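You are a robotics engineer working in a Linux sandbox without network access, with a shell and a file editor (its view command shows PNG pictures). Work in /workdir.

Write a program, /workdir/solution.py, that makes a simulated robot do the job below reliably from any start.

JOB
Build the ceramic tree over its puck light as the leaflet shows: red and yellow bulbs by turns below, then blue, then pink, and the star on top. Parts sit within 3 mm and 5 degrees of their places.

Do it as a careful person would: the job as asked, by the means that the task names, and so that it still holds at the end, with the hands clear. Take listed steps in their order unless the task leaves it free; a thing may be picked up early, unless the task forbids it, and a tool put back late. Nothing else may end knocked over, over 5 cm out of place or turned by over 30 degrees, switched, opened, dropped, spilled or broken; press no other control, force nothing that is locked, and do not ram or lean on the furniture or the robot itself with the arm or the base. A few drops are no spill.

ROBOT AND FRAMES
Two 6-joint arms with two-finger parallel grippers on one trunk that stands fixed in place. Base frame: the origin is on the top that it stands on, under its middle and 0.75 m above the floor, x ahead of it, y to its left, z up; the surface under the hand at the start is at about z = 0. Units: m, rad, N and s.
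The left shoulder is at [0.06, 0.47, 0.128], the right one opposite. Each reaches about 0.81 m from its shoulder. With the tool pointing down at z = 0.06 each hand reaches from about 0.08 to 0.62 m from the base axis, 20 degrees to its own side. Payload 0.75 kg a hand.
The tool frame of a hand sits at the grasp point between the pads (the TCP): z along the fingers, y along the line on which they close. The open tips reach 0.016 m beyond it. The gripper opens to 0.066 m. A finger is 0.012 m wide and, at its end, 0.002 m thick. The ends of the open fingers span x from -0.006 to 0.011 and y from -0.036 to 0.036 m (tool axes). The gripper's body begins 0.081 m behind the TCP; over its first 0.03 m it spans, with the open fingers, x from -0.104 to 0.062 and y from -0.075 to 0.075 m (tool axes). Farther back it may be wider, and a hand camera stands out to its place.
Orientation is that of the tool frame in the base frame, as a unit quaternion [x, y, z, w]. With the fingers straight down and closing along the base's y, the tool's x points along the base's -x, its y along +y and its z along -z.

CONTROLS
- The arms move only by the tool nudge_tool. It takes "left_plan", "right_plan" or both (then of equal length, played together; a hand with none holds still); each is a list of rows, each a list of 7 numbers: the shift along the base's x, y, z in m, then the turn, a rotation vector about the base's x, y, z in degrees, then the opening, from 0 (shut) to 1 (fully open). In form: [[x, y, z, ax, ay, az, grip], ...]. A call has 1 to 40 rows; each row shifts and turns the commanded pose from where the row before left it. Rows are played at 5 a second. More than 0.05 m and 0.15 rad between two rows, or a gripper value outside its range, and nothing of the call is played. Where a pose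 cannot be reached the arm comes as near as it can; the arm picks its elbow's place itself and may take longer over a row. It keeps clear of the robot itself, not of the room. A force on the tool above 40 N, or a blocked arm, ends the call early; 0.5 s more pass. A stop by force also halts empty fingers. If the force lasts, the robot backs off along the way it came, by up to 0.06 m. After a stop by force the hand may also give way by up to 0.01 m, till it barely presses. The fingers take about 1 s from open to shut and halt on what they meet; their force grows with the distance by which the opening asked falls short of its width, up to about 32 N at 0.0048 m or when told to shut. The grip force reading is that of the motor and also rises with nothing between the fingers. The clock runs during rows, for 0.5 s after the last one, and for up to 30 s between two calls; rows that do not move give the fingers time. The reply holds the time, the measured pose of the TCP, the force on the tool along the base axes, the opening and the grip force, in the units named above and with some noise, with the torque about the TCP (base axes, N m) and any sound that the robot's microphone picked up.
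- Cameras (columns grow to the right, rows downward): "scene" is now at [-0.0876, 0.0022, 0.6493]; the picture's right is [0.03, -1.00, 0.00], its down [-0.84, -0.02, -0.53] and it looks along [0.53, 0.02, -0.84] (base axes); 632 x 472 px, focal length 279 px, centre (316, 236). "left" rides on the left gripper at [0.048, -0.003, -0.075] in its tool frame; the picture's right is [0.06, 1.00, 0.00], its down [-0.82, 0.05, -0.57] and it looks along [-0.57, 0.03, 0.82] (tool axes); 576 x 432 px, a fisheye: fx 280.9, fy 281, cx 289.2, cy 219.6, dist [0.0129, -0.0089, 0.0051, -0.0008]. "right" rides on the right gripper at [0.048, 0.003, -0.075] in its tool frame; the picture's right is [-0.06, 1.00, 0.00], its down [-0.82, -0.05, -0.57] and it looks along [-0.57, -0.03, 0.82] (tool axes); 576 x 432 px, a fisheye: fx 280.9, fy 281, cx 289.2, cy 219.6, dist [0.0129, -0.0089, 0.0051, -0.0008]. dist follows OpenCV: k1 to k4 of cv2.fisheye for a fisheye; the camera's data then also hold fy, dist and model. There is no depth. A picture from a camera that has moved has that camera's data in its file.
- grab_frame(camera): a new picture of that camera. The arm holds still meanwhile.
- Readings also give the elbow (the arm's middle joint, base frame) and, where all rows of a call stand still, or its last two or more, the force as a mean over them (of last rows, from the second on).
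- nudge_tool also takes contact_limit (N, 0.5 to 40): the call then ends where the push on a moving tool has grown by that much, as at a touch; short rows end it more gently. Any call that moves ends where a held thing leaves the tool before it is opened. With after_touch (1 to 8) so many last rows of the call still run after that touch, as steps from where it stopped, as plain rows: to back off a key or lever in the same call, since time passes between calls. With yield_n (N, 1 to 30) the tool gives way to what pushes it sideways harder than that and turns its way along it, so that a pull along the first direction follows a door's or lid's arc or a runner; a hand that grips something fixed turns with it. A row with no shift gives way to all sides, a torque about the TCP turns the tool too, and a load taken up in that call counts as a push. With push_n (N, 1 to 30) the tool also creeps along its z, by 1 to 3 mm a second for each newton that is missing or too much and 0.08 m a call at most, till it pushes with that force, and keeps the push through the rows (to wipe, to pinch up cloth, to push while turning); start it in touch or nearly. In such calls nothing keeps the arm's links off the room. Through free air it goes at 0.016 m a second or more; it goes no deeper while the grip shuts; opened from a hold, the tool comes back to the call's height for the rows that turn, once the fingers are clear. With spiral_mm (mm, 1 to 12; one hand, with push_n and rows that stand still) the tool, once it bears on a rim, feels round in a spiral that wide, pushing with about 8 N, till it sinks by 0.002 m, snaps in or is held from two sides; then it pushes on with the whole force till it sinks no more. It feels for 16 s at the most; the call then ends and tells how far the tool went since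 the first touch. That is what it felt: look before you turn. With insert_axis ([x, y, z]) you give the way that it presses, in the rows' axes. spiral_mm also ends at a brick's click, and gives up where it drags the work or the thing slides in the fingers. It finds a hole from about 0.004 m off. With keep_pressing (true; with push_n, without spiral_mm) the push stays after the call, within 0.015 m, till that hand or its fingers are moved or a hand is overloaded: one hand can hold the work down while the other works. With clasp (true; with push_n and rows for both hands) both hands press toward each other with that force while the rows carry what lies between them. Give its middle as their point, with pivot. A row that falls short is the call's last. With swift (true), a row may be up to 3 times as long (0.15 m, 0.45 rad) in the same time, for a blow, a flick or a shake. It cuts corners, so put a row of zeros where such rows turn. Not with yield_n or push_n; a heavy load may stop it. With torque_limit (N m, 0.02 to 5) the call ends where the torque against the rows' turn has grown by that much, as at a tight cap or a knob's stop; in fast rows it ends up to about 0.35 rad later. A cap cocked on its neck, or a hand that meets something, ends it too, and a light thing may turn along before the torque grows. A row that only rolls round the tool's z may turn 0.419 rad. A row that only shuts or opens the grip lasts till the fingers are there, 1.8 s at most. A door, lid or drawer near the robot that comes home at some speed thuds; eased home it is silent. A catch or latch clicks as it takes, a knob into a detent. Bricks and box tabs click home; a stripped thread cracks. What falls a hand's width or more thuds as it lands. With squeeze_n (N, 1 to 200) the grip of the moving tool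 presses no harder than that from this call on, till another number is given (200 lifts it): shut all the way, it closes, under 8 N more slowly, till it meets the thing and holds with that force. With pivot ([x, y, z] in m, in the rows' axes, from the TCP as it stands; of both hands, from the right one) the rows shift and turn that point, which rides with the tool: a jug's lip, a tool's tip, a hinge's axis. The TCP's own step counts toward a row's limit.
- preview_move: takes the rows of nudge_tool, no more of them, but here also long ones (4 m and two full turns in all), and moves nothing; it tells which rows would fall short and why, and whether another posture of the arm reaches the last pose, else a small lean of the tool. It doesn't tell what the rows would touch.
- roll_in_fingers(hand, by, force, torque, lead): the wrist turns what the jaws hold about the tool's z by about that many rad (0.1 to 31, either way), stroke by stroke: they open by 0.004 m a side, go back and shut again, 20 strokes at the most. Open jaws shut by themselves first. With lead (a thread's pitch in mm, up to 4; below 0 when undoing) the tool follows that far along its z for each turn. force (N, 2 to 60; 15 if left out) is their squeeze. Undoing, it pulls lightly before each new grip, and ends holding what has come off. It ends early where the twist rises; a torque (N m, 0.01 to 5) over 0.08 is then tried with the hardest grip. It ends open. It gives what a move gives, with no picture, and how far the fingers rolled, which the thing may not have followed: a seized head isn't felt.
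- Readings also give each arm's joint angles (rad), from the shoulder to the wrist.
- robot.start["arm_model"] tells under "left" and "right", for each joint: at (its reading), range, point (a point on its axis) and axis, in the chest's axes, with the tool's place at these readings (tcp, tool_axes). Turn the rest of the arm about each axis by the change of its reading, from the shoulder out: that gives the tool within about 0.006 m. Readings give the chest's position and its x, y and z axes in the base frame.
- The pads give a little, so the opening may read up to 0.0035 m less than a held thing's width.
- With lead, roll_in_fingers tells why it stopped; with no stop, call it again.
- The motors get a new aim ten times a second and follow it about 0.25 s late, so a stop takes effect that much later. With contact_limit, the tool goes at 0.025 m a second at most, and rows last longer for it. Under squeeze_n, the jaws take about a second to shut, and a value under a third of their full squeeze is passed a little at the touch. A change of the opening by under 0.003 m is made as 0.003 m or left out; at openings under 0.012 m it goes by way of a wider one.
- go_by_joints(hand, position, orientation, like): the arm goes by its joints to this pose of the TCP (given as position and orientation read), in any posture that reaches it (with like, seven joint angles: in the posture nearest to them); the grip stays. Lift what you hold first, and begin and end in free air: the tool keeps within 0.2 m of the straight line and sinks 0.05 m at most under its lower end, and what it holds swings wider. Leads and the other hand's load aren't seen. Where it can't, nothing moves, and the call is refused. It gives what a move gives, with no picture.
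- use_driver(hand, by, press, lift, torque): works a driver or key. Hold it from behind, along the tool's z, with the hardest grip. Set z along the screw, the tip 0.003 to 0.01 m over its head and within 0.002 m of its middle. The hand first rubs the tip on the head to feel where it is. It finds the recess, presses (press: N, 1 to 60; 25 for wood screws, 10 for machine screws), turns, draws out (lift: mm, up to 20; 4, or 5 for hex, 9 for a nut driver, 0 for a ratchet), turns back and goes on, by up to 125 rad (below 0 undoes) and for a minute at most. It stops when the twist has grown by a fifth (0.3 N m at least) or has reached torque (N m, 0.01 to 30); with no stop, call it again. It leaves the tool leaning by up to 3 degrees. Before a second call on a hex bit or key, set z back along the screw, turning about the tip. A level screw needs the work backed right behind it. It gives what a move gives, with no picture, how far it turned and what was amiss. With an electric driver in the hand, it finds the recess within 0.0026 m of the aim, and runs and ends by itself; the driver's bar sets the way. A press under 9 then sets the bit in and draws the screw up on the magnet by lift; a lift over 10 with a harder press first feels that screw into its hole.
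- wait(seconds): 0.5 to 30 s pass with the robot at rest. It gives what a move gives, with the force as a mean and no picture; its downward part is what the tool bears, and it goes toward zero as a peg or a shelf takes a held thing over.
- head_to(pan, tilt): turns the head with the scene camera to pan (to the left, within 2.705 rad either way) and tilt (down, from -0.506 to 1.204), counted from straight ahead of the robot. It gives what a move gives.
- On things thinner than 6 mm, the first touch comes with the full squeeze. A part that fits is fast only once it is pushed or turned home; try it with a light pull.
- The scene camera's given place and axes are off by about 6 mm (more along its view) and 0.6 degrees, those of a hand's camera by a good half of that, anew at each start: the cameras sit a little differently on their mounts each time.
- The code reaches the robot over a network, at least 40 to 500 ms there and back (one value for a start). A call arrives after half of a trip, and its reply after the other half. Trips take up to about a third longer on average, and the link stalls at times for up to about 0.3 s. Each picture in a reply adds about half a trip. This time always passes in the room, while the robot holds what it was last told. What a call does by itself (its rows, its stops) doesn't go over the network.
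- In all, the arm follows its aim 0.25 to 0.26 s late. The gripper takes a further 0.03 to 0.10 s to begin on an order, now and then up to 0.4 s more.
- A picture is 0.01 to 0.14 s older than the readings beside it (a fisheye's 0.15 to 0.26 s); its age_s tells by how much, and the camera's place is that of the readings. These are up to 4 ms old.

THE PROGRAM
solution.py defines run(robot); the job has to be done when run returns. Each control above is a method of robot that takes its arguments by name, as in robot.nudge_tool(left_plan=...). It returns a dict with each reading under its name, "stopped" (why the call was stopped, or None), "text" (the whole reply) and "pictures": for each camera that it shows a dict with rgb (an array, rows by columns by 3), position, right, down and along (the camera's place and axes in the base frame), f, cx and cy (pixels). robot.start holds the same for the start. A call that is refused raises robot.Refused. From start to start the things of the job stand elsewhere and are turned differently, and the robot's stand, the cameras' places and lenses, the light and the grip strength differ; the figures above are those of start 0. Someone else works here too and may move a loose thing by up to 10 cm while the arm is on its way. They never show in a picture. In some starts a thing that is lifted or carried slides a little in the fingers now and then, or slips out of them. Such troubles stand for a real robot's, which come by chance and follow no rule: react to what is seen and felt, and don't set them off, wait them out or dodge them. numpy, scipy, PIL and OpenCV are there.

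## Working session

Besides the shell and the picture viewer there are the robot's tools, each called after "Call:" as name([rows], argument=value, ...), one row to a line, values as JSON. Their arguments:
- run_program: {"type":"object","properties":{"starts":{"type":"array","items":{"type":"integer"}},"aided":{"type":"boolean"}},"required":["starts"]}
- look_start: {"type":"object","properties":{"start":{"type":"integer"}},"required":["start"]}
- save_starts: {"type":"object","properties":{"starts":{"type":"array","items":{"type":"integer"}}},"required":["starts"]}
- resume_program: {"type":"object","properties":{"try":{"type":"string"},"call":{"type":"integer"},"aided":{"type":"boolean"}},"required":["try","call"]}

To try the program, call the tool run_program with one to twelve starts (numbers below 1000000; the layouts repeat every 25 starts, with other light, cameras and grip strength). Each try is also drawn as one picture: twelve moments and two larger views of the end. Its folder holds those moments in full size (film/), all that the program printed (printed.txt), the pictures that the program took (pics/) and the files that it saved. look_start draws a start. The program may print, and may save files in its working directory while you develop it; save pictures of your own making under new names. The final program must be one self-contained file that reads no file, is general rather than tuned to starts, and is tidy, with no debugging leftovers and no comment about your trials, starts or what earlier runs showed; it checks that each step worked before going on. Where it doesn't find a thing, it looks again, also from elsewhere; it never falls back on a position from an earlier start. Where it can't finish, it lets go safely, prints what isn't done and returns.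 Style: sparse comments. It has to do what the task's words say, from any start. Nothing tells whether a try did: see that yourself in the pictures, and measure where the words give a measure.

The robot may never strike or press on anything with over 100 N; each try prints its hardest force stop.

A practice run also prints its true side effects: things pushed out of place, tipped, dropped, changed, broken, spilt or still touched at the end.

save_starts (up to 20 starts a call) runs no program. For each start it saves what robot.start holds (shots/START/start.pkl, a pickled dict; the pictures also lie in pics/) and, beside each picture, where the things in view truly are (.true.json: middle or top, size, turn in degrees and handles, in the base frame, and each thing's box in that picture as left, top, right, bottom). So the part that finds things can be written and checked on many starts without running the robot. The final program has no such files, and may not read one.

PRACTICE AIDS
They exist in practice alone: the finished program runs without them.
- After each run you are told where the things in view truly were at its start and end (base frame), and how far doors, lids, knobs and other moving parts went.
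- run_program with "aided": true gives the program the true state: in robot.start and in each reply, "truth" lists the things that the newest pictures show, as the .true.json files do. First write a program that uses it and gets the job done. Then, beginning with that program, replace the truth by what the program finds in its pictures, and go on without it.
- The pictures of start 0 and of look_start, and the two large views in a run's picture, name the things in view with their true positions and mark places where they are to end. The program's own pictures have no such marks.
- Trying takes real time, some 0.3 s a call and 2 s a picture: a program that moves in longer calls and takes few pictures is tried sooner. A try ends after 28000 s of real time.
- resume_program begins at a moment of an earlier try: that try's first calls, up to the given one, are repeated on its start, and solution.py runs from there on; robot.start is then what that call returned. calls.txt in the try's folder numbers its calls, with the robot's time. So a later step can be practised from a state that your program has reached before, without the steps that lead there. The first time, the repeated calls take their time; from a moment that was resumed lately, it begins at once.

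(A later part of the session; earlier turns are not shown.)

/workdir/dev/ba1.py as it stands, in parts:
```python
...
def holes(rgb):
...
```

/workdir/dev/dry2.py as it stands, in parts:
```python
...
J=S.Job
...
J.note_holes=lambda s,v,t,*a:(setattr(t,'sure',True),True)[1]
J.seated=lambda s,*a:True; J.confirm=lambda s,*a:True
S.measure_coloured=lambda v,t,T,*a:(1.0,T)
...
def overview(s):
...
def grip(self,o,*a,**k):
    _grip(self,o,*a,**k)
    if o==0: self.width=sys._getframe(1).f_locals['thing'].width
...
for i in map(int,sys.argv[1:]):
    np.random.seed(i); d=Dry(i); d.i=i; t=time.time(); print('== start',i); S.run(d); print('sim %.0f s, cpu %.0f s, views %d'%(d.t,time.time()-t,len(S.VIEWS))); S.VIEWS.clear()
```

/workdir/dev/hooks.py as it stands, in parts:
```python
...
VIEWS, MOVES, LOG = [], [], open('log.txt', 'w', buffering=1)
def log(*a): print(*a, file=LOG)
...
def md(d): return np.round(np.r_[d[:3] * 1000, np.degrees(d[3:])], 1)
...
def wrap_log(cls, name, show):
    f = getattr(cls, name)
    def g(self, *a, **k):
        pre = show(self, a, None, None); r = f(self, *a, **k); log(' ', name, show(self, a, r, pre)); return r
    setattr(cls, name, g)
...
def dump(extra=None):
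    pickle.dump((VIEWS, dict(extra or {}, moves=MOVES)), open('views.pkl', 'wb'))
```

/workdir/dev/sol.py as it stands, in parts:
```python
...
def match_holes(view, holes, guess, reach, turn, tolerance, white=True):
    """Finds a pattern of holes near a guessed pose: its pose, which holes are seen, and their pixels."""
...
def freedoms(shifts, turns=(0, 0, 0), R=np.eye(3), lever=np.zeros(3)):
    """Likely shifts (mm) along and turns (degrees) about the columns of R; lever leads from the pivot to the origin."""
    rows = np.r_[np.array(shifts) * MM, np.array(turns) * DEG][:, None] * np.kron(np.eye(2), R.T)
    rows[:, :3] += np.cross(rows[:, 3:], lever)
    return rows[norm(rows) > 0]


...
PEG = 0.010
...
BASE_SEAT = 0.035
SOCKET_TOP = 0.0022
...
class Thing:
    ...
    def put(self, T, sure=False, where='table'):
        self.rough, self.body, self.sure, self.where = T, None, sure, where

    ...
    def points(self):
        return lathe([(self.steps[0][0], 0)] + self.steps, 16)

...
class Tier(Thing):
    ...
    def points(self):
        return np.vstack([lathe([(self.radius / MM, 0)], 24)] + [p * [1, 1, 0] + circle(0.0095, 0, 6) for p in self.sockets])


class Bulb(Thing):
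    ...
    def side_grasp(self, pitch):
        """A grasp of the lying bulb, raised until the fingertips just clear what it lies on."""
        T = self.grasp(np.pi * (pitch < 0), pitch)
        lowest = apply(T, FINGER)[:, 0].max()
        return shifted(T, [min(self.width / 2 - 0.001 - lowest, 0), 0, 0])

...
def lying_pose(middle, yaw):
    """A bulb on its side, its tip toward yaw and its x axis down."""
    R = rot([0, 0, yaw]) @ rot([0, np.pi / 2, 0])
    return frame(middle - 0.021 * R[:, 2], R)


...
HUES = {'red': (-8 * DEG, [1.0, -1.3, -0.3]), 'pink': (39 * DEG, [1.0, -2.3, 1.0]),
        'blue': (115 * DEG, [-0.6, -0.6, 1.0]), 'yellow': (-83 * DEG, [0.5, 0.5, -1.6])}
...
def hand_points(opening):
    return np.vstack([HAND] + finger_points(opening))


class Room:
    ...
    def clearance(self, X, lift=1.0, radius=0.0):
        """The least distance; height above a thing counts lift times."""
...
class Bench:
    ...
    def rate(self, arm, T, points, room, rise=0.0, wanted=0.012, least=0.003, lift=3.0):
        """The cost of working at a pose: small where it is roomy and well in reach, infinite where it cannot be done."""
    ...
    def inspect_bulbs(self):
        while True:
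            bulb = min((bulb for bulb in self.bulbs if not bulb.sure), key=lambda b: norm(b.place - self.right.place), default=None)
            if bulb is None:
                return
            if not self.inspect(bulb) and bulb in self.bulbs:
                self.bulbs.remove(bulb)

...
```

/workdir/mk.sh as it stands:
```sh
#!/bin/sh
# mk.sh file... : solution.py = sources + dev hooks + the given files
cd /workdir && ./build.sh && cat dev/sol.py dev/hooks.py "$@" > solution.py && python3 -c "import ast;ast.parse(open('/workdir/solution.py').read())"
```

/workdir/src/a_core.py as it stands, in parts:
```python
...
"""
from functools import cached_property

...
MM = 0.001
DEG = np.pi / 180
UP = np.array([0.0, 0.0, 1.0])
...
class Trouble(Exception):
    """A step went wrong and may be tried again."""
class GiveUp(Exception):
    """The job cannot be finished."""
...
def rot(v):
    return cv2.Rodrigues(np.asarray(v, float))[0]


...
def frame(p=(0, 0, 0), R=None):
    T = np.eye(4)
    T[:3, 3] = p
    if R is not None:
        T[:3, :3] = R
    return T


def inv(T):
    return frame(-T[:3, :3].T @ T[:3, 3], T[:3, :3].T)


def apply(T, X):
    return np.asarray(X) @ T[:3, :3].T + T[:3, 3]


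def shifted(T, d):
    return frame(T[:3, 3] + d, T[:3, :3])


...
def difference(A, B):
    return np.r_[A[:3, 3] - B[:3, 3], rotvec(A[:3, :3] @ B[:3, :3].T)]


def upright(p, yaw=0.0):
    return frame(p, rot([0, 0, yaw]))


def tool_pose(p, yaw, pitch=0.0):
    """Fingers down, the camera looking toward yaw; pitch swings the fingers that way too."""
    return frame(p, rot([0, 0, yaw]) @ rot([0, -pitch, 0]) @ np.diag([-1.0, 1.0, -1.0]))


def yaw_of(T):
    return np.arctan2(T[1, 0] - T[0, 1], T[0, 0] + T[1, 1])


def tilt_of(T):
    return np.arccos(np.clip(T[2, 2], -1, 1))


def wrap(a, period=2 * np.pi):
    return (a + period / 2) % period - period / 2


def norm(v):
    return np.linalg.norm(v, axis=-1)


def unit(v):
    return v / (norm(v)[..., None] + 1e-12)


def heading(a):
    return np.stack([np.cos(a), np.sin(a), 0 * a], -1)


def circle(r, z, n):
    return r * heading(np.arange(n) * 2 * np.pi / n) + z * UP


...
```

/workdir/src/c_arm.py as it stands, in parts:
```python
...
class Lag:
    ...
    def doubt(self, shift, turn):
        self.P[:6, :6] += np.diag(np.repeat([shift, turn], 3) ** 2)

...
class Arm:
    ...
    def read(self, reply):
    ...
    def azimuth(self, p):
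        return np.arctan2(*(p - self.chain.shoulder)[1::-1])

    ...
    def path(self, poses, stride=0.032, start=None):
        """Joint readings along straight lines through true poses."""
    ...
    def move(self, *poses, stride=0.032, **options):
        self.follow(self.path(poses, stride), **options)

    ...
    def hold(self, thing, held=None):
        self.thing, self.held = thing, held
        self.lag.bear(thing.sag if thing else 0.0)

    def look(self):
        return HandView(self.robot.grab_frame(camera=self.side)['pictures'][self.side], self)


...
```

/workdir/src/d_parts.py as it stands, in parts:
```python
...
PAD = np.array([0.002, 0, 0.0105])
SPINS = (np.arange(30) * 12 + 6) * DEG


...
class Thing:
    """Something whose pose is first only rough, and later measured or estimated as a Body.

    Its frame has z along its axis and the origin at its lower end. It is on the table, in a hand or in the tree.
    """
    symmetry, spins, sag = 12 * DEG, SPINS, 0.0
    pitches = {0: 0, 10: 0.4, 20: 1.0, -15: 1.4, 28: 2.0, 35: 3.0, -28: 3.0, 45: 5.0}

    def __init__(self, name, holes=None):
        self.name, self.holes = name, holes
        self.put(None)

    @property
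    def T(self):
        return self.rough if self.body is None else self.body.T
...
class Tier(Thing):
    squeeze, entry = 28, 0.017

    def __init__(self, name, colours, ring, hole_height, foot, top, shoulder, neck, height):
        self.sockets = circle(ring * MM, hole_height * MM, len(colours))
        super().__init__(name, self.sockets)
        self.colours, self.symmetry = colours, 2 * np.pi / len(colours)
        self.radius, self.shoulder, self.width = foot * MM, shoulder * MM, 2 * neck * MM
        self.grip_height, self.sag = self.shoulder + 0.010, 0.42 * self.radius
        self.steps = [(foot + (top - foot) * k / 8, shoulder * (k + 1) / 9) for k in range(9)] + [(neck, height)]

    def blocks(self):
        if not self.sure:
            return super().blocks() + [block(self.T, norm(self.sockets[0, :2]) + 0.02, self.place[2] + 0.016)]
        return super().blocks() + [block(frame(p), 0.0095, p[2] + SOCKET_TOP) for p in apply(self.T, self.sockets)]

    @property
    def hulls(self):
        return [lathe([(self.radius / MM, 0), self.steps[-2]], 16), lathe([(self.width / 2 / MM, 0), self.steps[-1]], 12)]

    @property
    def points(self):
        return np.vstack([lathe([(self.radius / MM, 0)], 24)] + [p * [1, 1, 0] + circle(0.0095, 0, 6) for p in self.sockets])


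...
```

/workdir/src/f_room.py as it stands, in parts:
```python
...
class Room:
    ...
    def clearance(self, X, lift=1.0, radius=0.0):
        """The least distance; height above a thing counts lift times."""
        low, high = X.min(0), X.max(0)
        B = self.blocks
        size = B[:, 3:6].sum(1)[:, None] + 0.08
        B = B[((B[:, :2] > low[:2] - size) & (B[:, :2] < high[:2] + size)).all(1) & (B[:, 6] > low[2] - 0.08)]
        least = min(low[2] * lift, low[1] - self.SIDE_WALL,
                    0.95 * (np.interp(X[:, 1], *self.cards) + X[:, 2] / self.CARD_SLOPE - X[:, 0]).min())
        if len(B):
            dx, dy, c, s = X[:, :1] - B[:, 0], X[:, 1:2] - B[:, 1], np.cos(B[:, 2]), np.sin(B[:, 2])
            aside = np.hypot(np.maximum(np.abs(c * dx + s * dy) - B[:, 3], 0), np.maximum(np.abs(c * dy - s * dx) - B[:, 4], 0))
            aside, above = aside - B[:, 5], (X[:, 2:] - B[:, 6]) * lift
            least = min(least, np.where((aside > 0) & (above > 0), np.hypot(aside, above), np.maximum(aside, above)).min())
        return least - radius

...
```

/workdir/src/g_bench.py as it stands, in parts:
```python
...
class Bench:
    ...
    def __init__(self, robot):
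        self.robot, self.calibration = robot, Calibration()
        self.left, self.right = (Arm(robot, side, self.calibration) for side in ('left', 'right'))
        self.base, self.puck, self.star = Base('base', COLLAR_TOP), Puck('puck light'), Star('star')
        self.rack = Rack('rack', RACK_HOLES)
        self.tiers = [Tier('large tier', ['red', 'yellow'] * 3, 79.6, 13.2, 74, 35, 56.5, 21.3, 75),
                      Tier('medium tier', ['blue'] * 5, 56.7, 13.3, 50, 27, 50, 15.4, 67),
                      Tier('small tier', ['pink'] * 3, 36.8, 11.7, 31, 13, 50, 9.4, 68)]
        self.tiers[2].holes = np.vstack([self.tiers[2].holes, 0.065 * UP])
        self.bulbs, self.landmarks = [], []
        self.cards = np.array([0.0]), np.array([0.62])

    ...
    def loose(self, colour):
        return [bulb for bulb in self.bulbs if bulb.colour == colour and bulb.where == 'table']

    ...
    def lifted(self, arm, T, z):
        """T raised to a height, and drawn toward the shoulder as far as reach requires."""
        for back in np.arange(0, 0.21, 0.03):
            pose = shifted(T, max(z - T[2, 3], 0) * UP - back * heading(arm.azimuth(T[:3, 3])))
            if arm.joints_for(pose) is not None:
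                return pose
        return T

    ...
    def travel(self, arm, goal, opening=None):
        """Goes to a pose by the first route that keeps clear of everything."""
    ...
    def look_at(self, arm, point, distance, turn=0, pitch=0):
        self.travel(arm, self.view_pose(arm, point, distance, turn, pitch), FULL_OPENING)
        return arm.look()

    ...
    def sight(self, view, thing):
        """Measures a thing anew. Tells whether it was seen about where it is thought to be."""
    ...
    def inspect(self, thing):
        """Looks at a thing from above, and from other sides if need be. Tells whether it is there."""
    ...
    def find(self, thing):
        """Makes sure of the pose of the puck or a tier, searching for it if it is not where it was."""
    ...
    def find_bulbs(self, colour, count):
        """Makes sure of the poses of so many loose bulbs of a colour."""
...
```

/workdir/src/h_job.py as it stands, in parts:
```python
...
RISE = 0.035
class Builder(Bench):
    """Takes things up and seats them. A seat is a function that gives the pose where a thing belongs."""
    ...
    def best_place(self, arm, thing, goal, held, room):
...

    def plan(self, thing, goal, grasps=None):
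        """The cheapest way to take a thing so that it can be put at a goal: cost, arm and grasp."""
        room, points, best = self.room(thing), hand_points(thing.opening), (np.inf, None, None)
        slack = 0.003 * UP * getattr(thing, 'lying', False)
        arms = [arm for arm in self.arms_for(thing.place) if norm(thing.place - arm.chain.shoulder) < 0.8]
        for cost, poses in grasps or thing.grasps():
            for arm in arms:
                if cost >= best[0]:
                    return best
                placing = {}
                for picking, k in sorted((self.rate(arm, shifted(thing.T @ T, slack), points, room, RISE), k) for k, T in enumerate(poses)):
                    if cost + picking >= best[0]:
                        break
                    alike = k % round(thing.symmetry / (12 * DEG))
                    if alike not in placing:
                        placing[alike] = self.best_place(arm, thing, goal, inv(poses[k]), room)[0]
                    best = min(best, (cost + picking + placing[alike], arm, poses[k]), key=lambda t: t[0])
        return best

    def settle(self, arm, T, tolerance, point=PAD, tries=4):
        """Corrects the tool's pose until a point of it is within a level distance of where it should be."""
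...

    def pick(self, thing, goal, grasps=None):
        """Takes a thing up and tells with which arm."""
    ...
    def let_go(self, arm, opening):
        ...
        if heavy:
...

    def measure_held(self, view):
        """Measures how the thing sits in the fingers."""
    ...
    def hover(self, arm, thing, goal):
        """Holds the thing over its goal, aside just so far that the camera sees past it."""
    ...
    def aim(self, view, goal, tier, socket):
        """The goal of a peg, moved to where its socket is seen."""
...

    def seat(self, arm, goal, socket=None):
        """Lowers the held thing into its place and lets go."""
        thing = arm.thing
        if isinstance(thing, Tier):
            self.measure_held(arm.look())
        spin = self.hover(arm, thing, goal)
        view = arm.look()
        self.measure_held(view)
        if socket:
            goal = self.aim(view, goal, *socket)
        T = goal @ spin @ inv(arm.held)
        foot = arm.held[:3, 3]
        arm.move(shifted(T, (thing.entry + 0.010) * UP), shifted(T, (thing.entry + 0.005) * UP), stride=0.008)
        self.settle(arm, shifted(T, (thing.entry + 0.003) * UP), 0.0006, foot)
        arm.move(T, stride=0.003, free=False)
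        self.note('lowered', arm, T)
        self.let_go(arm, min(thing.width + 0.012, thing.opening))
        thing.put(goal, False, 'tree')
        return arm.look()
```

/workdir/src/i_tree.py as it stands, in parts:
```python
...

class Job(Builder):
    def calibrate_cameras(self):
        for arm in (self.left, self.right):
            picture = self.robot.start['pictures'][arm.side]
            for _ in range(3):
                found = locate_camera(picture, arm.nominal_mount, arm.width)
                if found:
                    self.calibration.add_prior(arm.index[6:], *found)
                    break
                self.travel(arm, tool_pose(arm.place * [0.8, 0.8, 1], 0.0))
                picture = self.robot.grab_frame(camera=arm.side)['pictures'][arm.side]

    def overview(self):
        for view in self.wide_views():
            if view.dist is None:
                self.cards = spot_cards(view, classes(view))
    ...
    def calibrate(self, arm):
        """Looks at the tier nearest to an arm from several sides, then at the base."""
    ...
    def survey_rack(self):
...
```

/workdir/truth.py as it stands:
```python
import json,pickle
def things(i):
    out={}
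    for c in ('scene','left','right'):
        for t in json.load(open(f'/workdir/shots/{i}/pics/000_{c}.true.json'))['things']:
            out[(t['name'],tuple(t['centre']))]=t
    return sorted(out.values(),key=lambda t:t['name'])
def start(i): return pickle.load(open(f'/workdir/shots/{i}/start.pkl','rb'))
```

View /workdir/v/a.png

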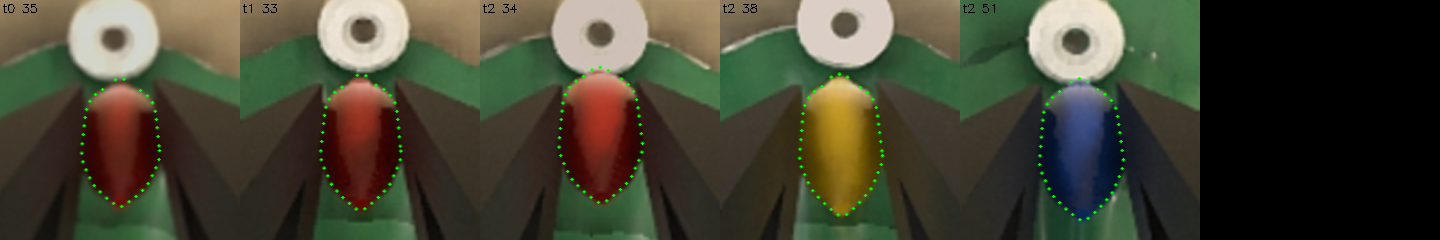

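```bash
cd /workdir && python3 - <<'E'
def sub(f,a,b,n=1):
    s=open(f).read(); assert a in s,(f,a); open(f,'w').write(s.replace(a,b) if n==0 else s.replace(a,b,n))
s=open('src/h_job.py').read()
s=s[:s.index('    def seat(self')]+'''    def lower(self, arm, goal, socket, error):
        """Lowers the held thing into its place, aimed off by a possible error. Tells whether it went in."""
        thing = arm.thing
        spin = self.hover(arm, thing, goal)
        view = arm.look()
        self.measure_held(view)
        if socket:
            goal = self.aim(view, goal, *socket)
        T = goal @ spin @ inv(arm.held)
        T = shifted(T, tool_pose((0, 0, 0), yaw_of(T @ np.diag([-1, 1, -1, 1])))[:3, :2] @ error)
        above = shifted(T, (thing.entry + 0.003) * UP)
        arm.move(shifted(above, 0.007 * UP), shifted(above, 0.002 * UP), stride=0.008)
        self.settle(arm, above, 0.0006, arm.held[:3, 3])
        arm.move(T, stride=0.003, free=False)
        self.note('lowered', arm, T)
        if arm.place[2] - T[2, 3] < 0.45 * thing.entry:
            return True
        arm.move(shifted(above, 0.005 * UP), stride=0.008, free=False)
        return False

    def install(self, thing, goal, socket=None):
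        """Carries a thing to its place and lets go. Gives a picture of it there."""
        arm = self.pick(thing, goal)
        if isinstance(thing, Tier):
            self.measure_held(arm.look())
        for error in np.array([[0, 0], [0, 0], [1.8, 0], [-1.8, 0], [0, 1.8], [0, -1.8], [3.4, 0], [-3.4, 0]]) * MM:
            if self.lower(arm, goal, socket, error):
                self.let_go(arm, min(thing.width + 0.012, thing.opening))
                thing.put(goal, False, 'tree')
                return arm.look()
        raise Trouble('the %s does not go into its place' % thing.name)

    def free_places(self, arm, radius):
        """Places on the table with room round them, the best first."""
        room, ring = self.room(), np.vstack([circle(radius, 0.004, 12), [0.004 * UP]])
        places = np.mgrid[0.05:0.5:0.025, -0.5:0.5:0.025, 0:1].reshape(3, -1).T
        places = places[np.abs(norm(places - arm.chain.shoulder) - 0.38) < 0.13]
        gaps = np.array([room.clearance(p + ring, 20) for p in places])
        order = np.argsort(0.1 * norm(places - arm.place) - np.minimum(gaps, 0.05))
        return places[order][gaps[order] > 0.01]

    def set_down(self, arm, goal):
        thing = arm.thing
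        cost, T = self.best_place(arm, thing, shifted(goal, 0.003 * UP), arm.held, self.room())
        if cost < np.inf:
            self.travel(arm, shifted(T, RISE * UP))
            arm.move(shifted(T, -0.003 * UP), stride=0.005, free=False)
            self.let_go(arm, thing.opening)
            thing.put(goal)
        return cost < np.inf

    def recover(self):
        """Leaves both hands empty and clear after a mishap."""
        for arm in (self.left, self.right):
            thing = arm.thing
            if thing is not None:
                arm.grip(0)
                if arm.width < thing.width - 0.004:
                    thing.put(upright((arm.T @ arm.held)[:3, 3] * [1, 1, 0], yaw_of(arm.T @ arm.held)))
                    arm.hold(None)
                    arm.grip(thing.opening)
            if self.room().clearance(apply(arm.T, np.vstack([hand_points(arm.width), arm.load]))) < 0.01:
                arm.move(self.lifted(arm, arm.T, arm.place[2] + RISE), stride=0.01, free=False)
            if arm.thing is not None:
                for place in self.free_places(arm, norm(thing.points[:, :2]).max())[:40]:
                    poses = [upright(place, a) for a in np.arange(0, thing.symmetry, 12 * DEG)]
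                    if isinstance(thing, Bulb):
                        poses += [lying_pose(place + 0.0061 * UP, arm.azimuth(place) + a) for a in (np.pi, 0)]
                    if any(self.set_down(arm, T) for T in poses):
                        break
'''
open('src/h_job.py','w').write(s)
s=open('src/i_tree.py').read()
s=s.replace('''class Job(Builder):
''','''class Job(Builder):
    def __init__(self, robot):
        super().__init__(robot)
        self.line, self.sockets = 0.0, {}

    # ---- getting ready

''')
s+='''
    def prepare(self):
        if self.base.T is None:
            self.calibrate_cameras()
            self.overview()
            for arm in (self.left, self.right):
                self.calibrate(arm)
        self.survey_rack()
        colours = [colour for tier in self.tiers for colour in tier.colours]
        for colour in HUES:
            self.find_bulbs(colour, colours.count(colour))
        # One red, one blue and one pink socket lie on this line, and the star faces along it.
        self.line = self.right.azimuth(self.base.place) + np.pi / 2
        return True

    # ---- the steps; each tells whether it is done

    def fit_puck(self):
        goal = upright(self.base.place + BASE_SEAT * UP)
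        if not self.puck.sure:
            self.find(self.puck)
        view = self.install(self.puck, goal)
        if not self.sight(view, self.puck):
            self.find(self.puck)
        self.puck.where = 'tree' if norm(self.puck.place - goal[:3, 3]) < 0.003 else 'table'
        return self.puck.where == 'tree'

    def tier_goal(self, tier):
        k = self.tiers.index(tier)
        if k == 0:
            return upright(self.base.place + BASE_SEAT * UP, self.line)
        below = self.tiers[k - 1]
        return upright(apply(below.T, below.shoulder * UP), yaw_of(self.tiers[0].T))

    def fit_tier(self, tier):
        self.find(tier)
        self.sight(self.install(tier, self.tier_goal(tier)), tier)
        seen = 0
        for turn in (0, 70, -70, 35, -35):
            seen += self.sight(self.look_at(self.right, tier.middle, 0.08 + 0.6 * tier.radius, turn, 10), tier)
            if seen == 3:
                break
        goal = self.tier_goal(tier)
        turn = wrap(yaw_of(tier.T) - yaw_of(goal), tier.symmetry)
        if tier.sure and norm(tier.place - goal[:3, 3]) < 0.003 and max(tilt_of(tier.T), abs(turn)) < 3 * DEG:
            return True
        tier.where = 'table'
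        return False

    def socket_goal(self, tier, socket):
        return tier.T @ frame(tier.holes[socket] + (SOCKET_TOP - PEG) * UP)

    def seated(self, view, thing, tier, socket):
        """True if a bulb or the star is seen in its socket, False if the socket is seen empty, else None."""
        goal = self.socket_goal(tier, socket) @ upright((0, 0, 0), 0)
        if len(match_holes(view, tier.holes[socket:socket + 1], tier.T, 0.003, 0, 0.002)[1]):
            return False
        quality, T = measure_coloured(view, thing, goal, 0.003, freedoms((2, 2, 0), (0, 0, 5 * (thing is self.star))))
        return True if quality > thing.least_quality - 0.1 and norm(T[:3, 3] - goal[:3, 3]) < 0.0025 else None

    def confirm(self, view, thing, tier, socket):
        """Checks that a bulb or the star sits in its socket, from other sides if the picture leaves doubt."""
        goal = self.socket_goal(tier, socket)
        verdict = self.seated(view, thing, tier, socket)
        for turn in (0, 60, -60):
            if verdict is None:
                view = self.look_at(self.right, apply(goal, 0.02 * UP), 0.07, turn, 10)
                verdict = self.seated(view, thing, tier, socket)
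        if verdict:
            thing.put(goal, True, 'tree')
            self.sockets[tier, socket] = thing
        else:
            thing.put(upright((goal[:3, 3] + 0.04 * unit(goal[:3, 3] - tier.place)) * [1, 1, 0]))
            self.sockets.pop((tier, socket), None)
        return bool(verdict)

    def lay_elsewhere(self, bulb, goals):
        """Lays a lying bulb where, and so that, the hand can take it up for one of its sockets."""
        grasps = [(abs(abs(pitch) - 90) / 20, [bulb.side_grasp(pitch)]) for pitch in (90, -90, 70, -70, 110, -110, 55, -55, 125, -125)]
        now = bulb.T
        for place in self.free_places(self.right, 0.03)[:60:3]:
            for turn in (0, 40, -40, 80, -80):
                T = lying_pose(place + 0.0061 * UP, self.right.azimuth(place) + np.pi + turn * DEG)
                bulb.put(T, True)
                useful = any(self.plan(bulb, goal)[0] < 6 for goal in goals)
                bulb.put(now, True)
                if useful and self.plan(bulb, shifted(T, 0.003 * UP), grasps)[1]:
                    self.set_down(self.pick(bulb, shifted(T, 0.003 * UP), grasps), T)
                    return
        raise Trouble('the %s cannot be taken where it lies' % bulb.name)

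    def fit_bulb(self, tier, colour):
        """Lying bulbs go first, into the sockets that suit their slanting grasp; upright ones fill the far sockets first."""
        free = [k for k, c in enumerate(tier.colours) if c == colour and (tier, k) not in self.sockets]
        self.find_bulbs(colour, len(free))
        if not self.loose(colour):
            raise GiveUp('a %s bulb was not found' % colour)
        free.sort(key=lambda k: -norm(self.socket_goal(tier, k)[:3, 3] - self.right.chain.shoulder))
        lying = [bulb for bulb in self.loose(colour) if bulb.lying]
        pairs = [(bulb, k) for bulb in lying for k in free] or [(bulb, free[0]) for bulb in self.loose(colour)]
        cost, bulb, socket = min(((self.plan(bulb, self.socket_goal(tier, k))[0], bulb, k) for bulb, k in pairs), key=lambda t: t[0])
        if cost == np.inf and lying:
            self.lay_elsewhere(bulb, [self.socket_goal(tier, k) for k in free])
            return False
        return self.confirm(self.install(bulb, self.socket_goal(tier, socket), (tier, socket)), bulb, tier, socket)

    def fit_star(self):
        top = self.tiers[-1]
        if not self.star.sure and not self.inspect(self.star):
            raise GiveUp('the star was not found upright')
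        view = self.install(self.star, self.socket_goal(top, 3), (top, 3))
        return self.confirm(view, self.star, top, 3)

    def steps(self):
        steps = [('survey', self.prepare), (self.puck.name, self.fit_puck)]
        for tier in self.tiers:
            steps.append((tier.name, partial(self.fit_tier, tier)))
            steps += [('%s bulb' % colour, partial(self.fit_bulb, tier, colour)) for colour in tier.colours]
        return steps + [(self.star.name, self.fit_star)]

    def attempt(self, step):
        for _ in range(6):
            try:
                if step():
                    return
            except Trouble as trouble:
                print(trouble)
                self.recover()
        raise GiveUp('a step failed again and again')


def run(robot):
    job = Job(robot)
    steps = job.steps()
    try:
        while steps:
            job.attempt(steps[0][1])
            steps.pop(0)
        print('The tree is built.')
    except (GiveUp, Trouble) as reason:
        print('Gave up: %s. Not done: %s.' % (reason, ', '.join(name for name, _ in steps)))
    for action in (job.recover, partial(job.park, job.right), partial(job.park, job.left)):
        with suppress(Trouble):
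            action()
'''
open('src/i_tree.py','w').write(s)
sub('src/a_core.py',"from functools import cached_property","from contextlib import suppress\nfrom functools import cached_property, partial")
sub('src/g_bench.py',"self.tiers[2].holes = np.vstack([self.tiers[2].holes, 0.065 * UP])","self.tiers[2].holes = np.vstack([self.tiers[2].holes, 0.0655 * UP])")
sub('src/i_tree.py',"self.socket_goal(tier, socket) @ upright((0, 0, 0), 0)","self.socket_goal(tier, socket)")
E
cat > dev/full.py <<'E'

def note(self, what, arm, T):
    log('  NOTE', what, arm.thing.name, md(difference(arm.T, T)))
    if NOTE_LOOK: arm.look()
NOTE_LOOK = False
Builder.note = note
wrap_log(Job, 'seated', lambda s, a, r, p: (a[1].name, a[3], r))
_mc = measure_coloured
def measure_coloured(view, thing, T, *a):
    q, U = _mc(view, thing, T, *a)
    if sys._getframe(1).f_code.co_name in ('seated', 'sight'): log('   fit', thing.name, round(q, 2), md(difference(U, T)))
    return q, U
_attempt = Job.attempt
def attempt(self, step):
    def logged():
        name = getattr(step, 'func', step).__name__; log('STEP', name, [getattr(a, 'name', a) for a in getattr(step, 'args', ())])
        try: r = step()
        except Trouble as t: log('TROUBLE', t); raise
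        if not r: print('redo', name, self.right.reply['time']); log('REDO')
        return r
    _attempt(self, logged)
Job.attempt = attempt
_init, _run = Job.__init__, run
def init(self, robot):
    global JOB
    _init(self, robot); JOB = self
Job.__init__ = init
def run(robot):
    try: _run(robot)
    except Exception: traceback.print_exc()
    dump(dict(things=[(t.name, t.where, t.sure, t.T) for t in JOB.things]))
E
./mk.sh dev/full.py && cd dev && time python3 dry2.py 0 3 21 2>&1 | tail -30
```

```text
== start 0
The tree is built.
sim 739 s, cpu 67 s, views 113
== start 3
The tree is built.
sim 751 s, cpu 61 s, views 113
== start 21
the yellow bulb cannot be taken where it lies
the yellow bulb cannot be taken where it lies
the yellow bulb cannot be taken where it lies
the yellow bulb cannot be taken where it lies
the yellow bulb cannot be taken where it lies
the yellow bulb cannot be taken where it lies
Gave up: a step failed again and again. Not done: yellow bulb, red bulb, yellow bulb, red bulb, yellow bulb, medium tier, blue bulb, blue bulb, blue bulb, blue bulb, blue bulb, small tier, pink bulb, pink bulb, pink bulb, star.
sim 173 s, cpu 50 s, views 30
real	2m58.775s
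user	2m58.370s
sys	0m0.296s
```

```bash
cd /workdir/dev && python3 -m cProfile -o /tmp/prof dry2.py 0 >/dev/null; python3 -c "
import pstats; pstats.Stats('/tmp/prof').sort_stats('cumtime').print_stats(22)" | tail -26 | cut -c1-130; python3 -c "
import sys; sys.path[:0]=['/workdir']
from truth import *
for i in range(25):
    print(i,[(t['name'][:3],t['centre'][:2],t['yaw'],t['tilt']) for t in things(i) if t['tilt']>10])
" | grep -v '\[\]'
```

```text
   ncalls  tottime  percall  cumtime  percall filename:lineno(function)
    397/1    0.004    0.000   79.177   79.177 {built-in method builtins.exec}
        1    0.000    0.000   79.177   79.177 dry2.py:1(<module>)
        1    0.000    0.000   78.704   78.704 /workdir/solution.py:2018(run)
        1    0.000    0.000   78.687   78.687 /workdir/solution.py:1939(run)
       20    0.000    0.000   78.611    3.931 /workdir/solution.py:2004(attempt)
       20    0.000    0.000   78.611    3.931 /workdir/solution.py:1928(attempt)
       20    0.000    0.000   78.611    3.931 /workdir/solution.py:2005(logged)
       14    0.000    0.000   71.463    5.104 /workdir/solution.py:1899(fit_bulb)
    27435    0.165    0.000   58.483    0.002 /workdir/solution.py:1314(rate)
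       71    0.001    0.000   57.935    0.816 /workdir/solution.py:1979(g)
       71    0.019    0.000   57.925    0.816 /workdir/solution.py:1560(plan)
275092/110271    0.067    0.000   50.178    0.000 {built-in method builtins.min}
       66    0.000    0.000   44.743    0.678 /workdir/solution.py:1908(<genexpr>)
887669/396683    0.316    0.000   41.769    0.000 {built-in method builtins.sorted}
    18854    0.071    0.000   41.607    0.002 /workdir/solution.py:1570(<genexpr>)
   246319   11.981    0.000   32.930    0.000 /workdir/solution.py:125(solve)
    30953    0.094    0.000   31.148    0.001 /workdir/solution.py:528(joints_for)
    30953    0.951    0.000   30.874    0.001 /workdir/solution.py:150(posture)
    64023   26.198    0.000   29.356    0.000 /workdir/solution.py:1200(clearance)
       19    0.000    0.000   27.161    1.430 /workdir/solution.py:1686(install)
    34072    1.469    0.000   22.823    0.001 /workdir/solution.py:139(joints)
      337    0.002    0.000   17.105    0.051 /workdir/solution.py:1556(best_place)


3 [('red', [0.17, -0.324], -82.0, 90)]
4 [('blu', [0.17, -0.387], -51.0, 90)]
6 [('pin', [0.357, -0.263], 88.0, 90)]
7 [('blu', [0.123, -0.362], -4.0, 90), ('yel', [0.336, -0.175], 89.0, 90)]
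9 [('blu', [0.12, -0.347], 163.0, 90)]
13 [('pin', [0.426, -0.253], 92.0, 90)]
14 [('yel', [0.351, -0.209], -103.0, 90)]
20 [('pin', [0.347, -0.221], -103.0, 90)]
21 [('blu', [0.264, -0.148], -178.0, 90), ('yel', [0.344, -0.281], -89.0, 90), ('yel', [0.295, -0.15], -179.0, 90)]
23 [('blu', [0.2, -0.422], 4.0, 90), ('yel', [0.353, -0.252], 88.0, 90)]
```

```bash
cd /workdir && python3 - <<'E'
def sub(f,a,b,n=1):
    s=open(f).read(); assert a in s,(f,a); open(f,'w').write(s.replace(a,b) if n==0 else s.replace(a,b,n))
f='src/i_tree.py'
s=open(f).read(); a=s.index('    def lay_elsewhere'); b=s.index('    def fit_star')
s=s[:a]+'''    def lay_elsewhere(self, bulb):
        """Lays a lying bulb where, and so that, the hand can take it up at a slant."""
        grasps = [(abs(abs(pitch) - 90) / 20, [bulb.side_grasp(pitch)]) for pitch in (90, -90, 70, -70, 110, -110, 55, -55, 125, -125)]
        arm, room, slanting = self.right, self.room(bulb), bulb.grasps()[0][1][0]
        places = [p for p in self.free_places(arm, 0.03) if norm(p - self.base.place) > CROWN + 0.02]
        for place in places[:90:3]:
            for turn in (0, 30, -30, 60, -60, 90, -90):
                T = lying_pose(place + 0.0061 * UP, arm.azimuth(place) + np.pi + turn * DEG)
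                raised = shifted(T, 0.003 * UP)
                if self.rate(arm, raised @ slanting, hand_points(bulb.opening), room, RISE) < 1.5 and self.plan(bulb, raised, grasps)[1]:
                    self.set_down(self.pick(bulb, raised, grasps), T)
                    return
        raise Trouble('the %s cannot be taken where it lies' % bulb.name)

    def clear_site(self):
        """Moves away lying bulbs that the large tier would overhang."""
        for bulb in list(self.bulbs):
            if bulb.sure and bulb.lying and norm(bulb.middle - self.base.place) < CROWN:
                self.lay_elsewhere(bulb)
        self.inspect_bulbs()
        return not any(bulb.lying and norm(bulb.middle - self.base.place) < CROWN for bulb in self.bulbs)

    def fit_bulb(self, tier, colour):
        """Lying bulbs go first, into the sockets that suit their slanting grasp; upright ones fill the far sockets first."""
        free = [k for k, c in enumerate(tier.colours) if c == colour and (tier, k) not in self.sockets]
        self.find_bulbs(colour, len(free))
        bulbs = sorted(self.loose(colour), key=lambda b: (not b.lying, norm(b.place - self.base.place)))
        if not bulbs:
            raise GiveUp('a %s bulb was not found' % colour)
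        goals = {k: self.socket_goal(tier, k) for k in free}
        if bulbs[0].lying:
            bulb = bulbs[0]
            cost, socket = min((self.plan(bulb, goals[k])[0], k) for k in free)
            if cost > 6:
                self.lay_elsewhere(bulb)
                return False
        else:
            socket = max(free, key=lambda k: norm(goals[k][:3, 3] - self.right.chain.shoulder))
            bulb = next((bulb for bulb in bulbs if self.plan(bulb, goals[socket])[0] < 4), bulbs[0])
        return self.confirm(self.install(bulb, goals[socket], (tier, socket)), bulb, tier, socket)

'''+s[b:]
s=s.replace("steps = [('survey', self.prepare), (self.puck","steps = [('survey', self.prepare), ('clearing round the base', self.clear_site), (self.puck")
s=s.replace("class Job(Builder):","CROWN = 0.135\n\n\nclass Job(Builder):")
open(f,'w').write(s)
sub('src/d_parts.py',"SPINS = (np.arange(30) * 12 + 6) * DEG\n","SPIN = 12 * DEG\n")
sub('src/d_parts.py',"    symmetry, spins, sag = 12 * DEG, SPINS, 0.0\n","    symmetry, spins, sag = 1.5 * SPIN, np.arange(20) * 1.5 * SPIN, 0.0\n")
sub('src/d_parts.py',"    squeeze, entry = 28, 0.017\n","    squeeze, entry, spins = 28, 0.017, np.arange(30) * SPIN\n")
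sub('src/h_job.py',"alike = k % round(thing.symmetry / (12 * DEG))","alike = k % round(thing.symmetry / (2 * np.pi) * len(thing.spins))")
sub('src/h_job.py',"np.arange(0, thing.symmetry, 12 * DEG)","np.arange(0, thing.symmetry, 2 * SPIN)")
sub('src/f_room.py','''        if len(B):
            dx, dy''','''        X = X[X[:, 2] < B[:, 6].max(initial=0) + 0.08 / lift]
        if len(B) and len(X):
            dx, dy''')
sub('src/f_room.py',"(B[:, 6] > low[2] - 0.08)]","(B[:, 6] > low[2] - 0.08 / lift)]")
sub('src/f_room.py',"size = B[:, 3:6].sum(1)[:, None] + 0.08","size = B[:, 3:6].sum(1)[:, None] + 0.06")
s=open('dev/dry2.py').read()
s=s.replace("J.seated=lambda s,*a:True; J.confirm=lambda s,*a:True","J.seated=lambda s,*a:True")
s=s.replace("S.run(d); print(","S.LOG.seek(0); S.LOG.truncate(); S.run(d); import re; print(' '.join('%s:%s/%s'%(a[:3],b,c) for a,b,c in re.findall(r\"plan \\('([a-z ]+)', (?:np.float64\\()?([0-9.inf]+)\\)?, \\S+ (\\S+)\\)\\n(?=   move)\",open('/tmp/log.txt').read()) if float(b)>1.5)); print(")
open('dev/dry2.py','w').write(s)
E
./mk.sh dev/full.py && cd dev && (timeout 550 python3 dry2.py 21 1 2 4 5 6 7 8 9 10 11 12 2>&1 | cut -c1-250 > /tmp/o1; cat /tmp/o1)
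```

```text
== start 21
the yellow bulb cannot be taken where it lies
the yellow bulb cannot be taken where it lies
the yellow bulb cannot be taken where it lies
the yellow bulb cannot be taken where it lies
the yellow bulb cannot be taken where it lies
the yellow bulb cannot be taken where it lies
Gave up: a step failed again and again. Not done: yellow bulb, red bulb, yellow bulb, red bulb, yellow bulb, medium tier, blue bulb, blue bulb, blue bulb, blue bulb, blue bulb, small tier, pink bulb, pink bulb, pink bulb, star.

sim 229 s, cpu 9 s, views 33
== start 1
The tree is built.

sim 634 s, cpu 19 s, views 87
== start 2
The tree is built.
blu:2.21/20
sim 631 s, cpu 19 s, views 87
== start 4
The tree is built.
yel:2.33/20 blu:1.66/42
sim 637 s, cpu 20 s, views 87
== start 5
no grasp of the pink bulb lets it be put in place
no grasp of the pink bulb lets it be put in place
no grasp of the pink bulb lets it be put in place
no grasp of the pink bulb lets it be put in place
no grasp of the pink bulb lets it be put in place
no grasp of the pink bulb lets it be put in place
Gave up: a step failed again and again. Not done: pink bulb, pink bulb, pink bulb, star.

sim 510 s, cpu 28 s, views 75
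== start 6
The tree is built.
red:1.57/10
sim 642 s, cpu 18 s, views 87
== start 7
the yellow bulb cannot be taken where it lies
the yellow bulb cannot be taken where it lies
the yellow bulb cannot be taken where it lies
the yellow bulb cannot be taken where it lies
the yellow bulb cannot be taken where it lies
the yellow bulb cannot be taken where it lies
Gave up: a step failed again and again. Not done: clearing round the base, puck light, large tier, red bulb, yellow bulb, red bulb, yellow bulb, red bulb, yellow bulb, medium tier, blue bulb, blue bulb, blue bulb, blue bulb, blue bulb, small tier, pi

sim 67 s, cpu 8 s, views 15
== start 8
no grasp of the pink bulb lets it be put in place
no grasp of the pink bulb lets it be put in place
no grasp of the pink bulb lets it be put in place
no grasp of the pink bulb lets it be put in place
no grasp of the pink bulb lets it be put in place
no grasp of the pink bulb lets it be put in place
Gave up: a step failed again and again. Not done: pink bulb, star.
yel:3.02/10
sim 572 s, cpu 19 s, views 81
== start 9
The tree is built.

sim 646 s, cpu 17 s, views 87
== start 10
The tree is built.

sim 640 s, cpu 19 s, views 87
== start 11
The tree is built.

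sim 625 s, cpu 17 s, views 87
== start 12
The tree is built.
yel:1.89/10
sim 650 s, cpu 19 s, views 87
```

```bash
cd /workdir/dev && cat >> dry2.py <<'E'
    if os.environ.get('MAP'):
        import cv2
        im=np.full((560,560,3),255,'u1'); P=lambda p:(int(-p[1]*900+80),int(540-p[0]*900))
        for b in S.JOB.room().blocks:
            c=np.array([[1,1],[1,-1],[-1,-1],[-1,1]])*b[3:5]@S.rot([0,0,b[2]])[:2,:2].T+b[:2]; g=int(max(0,200-b[6]*2000))
            pts=np.array([P(p+b[5]*S.heading(a)[:2]) for p in c for a in np.arange(24)*np.pi/12]); cv2.polylines(im,[cv2.convexHull(pts)],True,(g,g,g))
        for b in S.JOB.bulbs:
            col={'red':(0,0,255),'blue':(255,0,0),'pink':(255,0,255),'yellow':(0,190,220)}[b.colour]; cv2.circle(im,P(b.middle),4,col,-1); cv2.line(im,P(b.middle),P(S.apply(b.T,0.05*S.UP)),col,2)
        cv2.polylines(im,[np.array([P((x,y)) for y,x in zip(*S.JOB.cards)])],False,(0,128,0)); cv2.putText(im,str(i),(5,20),0,0.7,(0,0,0),2)
        MAPS=globals().get('MAPS',[])+[im]; cv2.imwrite('/workdir/v/a.png',np.vstack([np.hstack((MAPS+[im*0])[k:k+2]) for k in range(0,len(MAPS),2)]))
E
MAP=1 python3 dry2.py 21 7 5 8 >/dev/null
```

```text
(no output)
```

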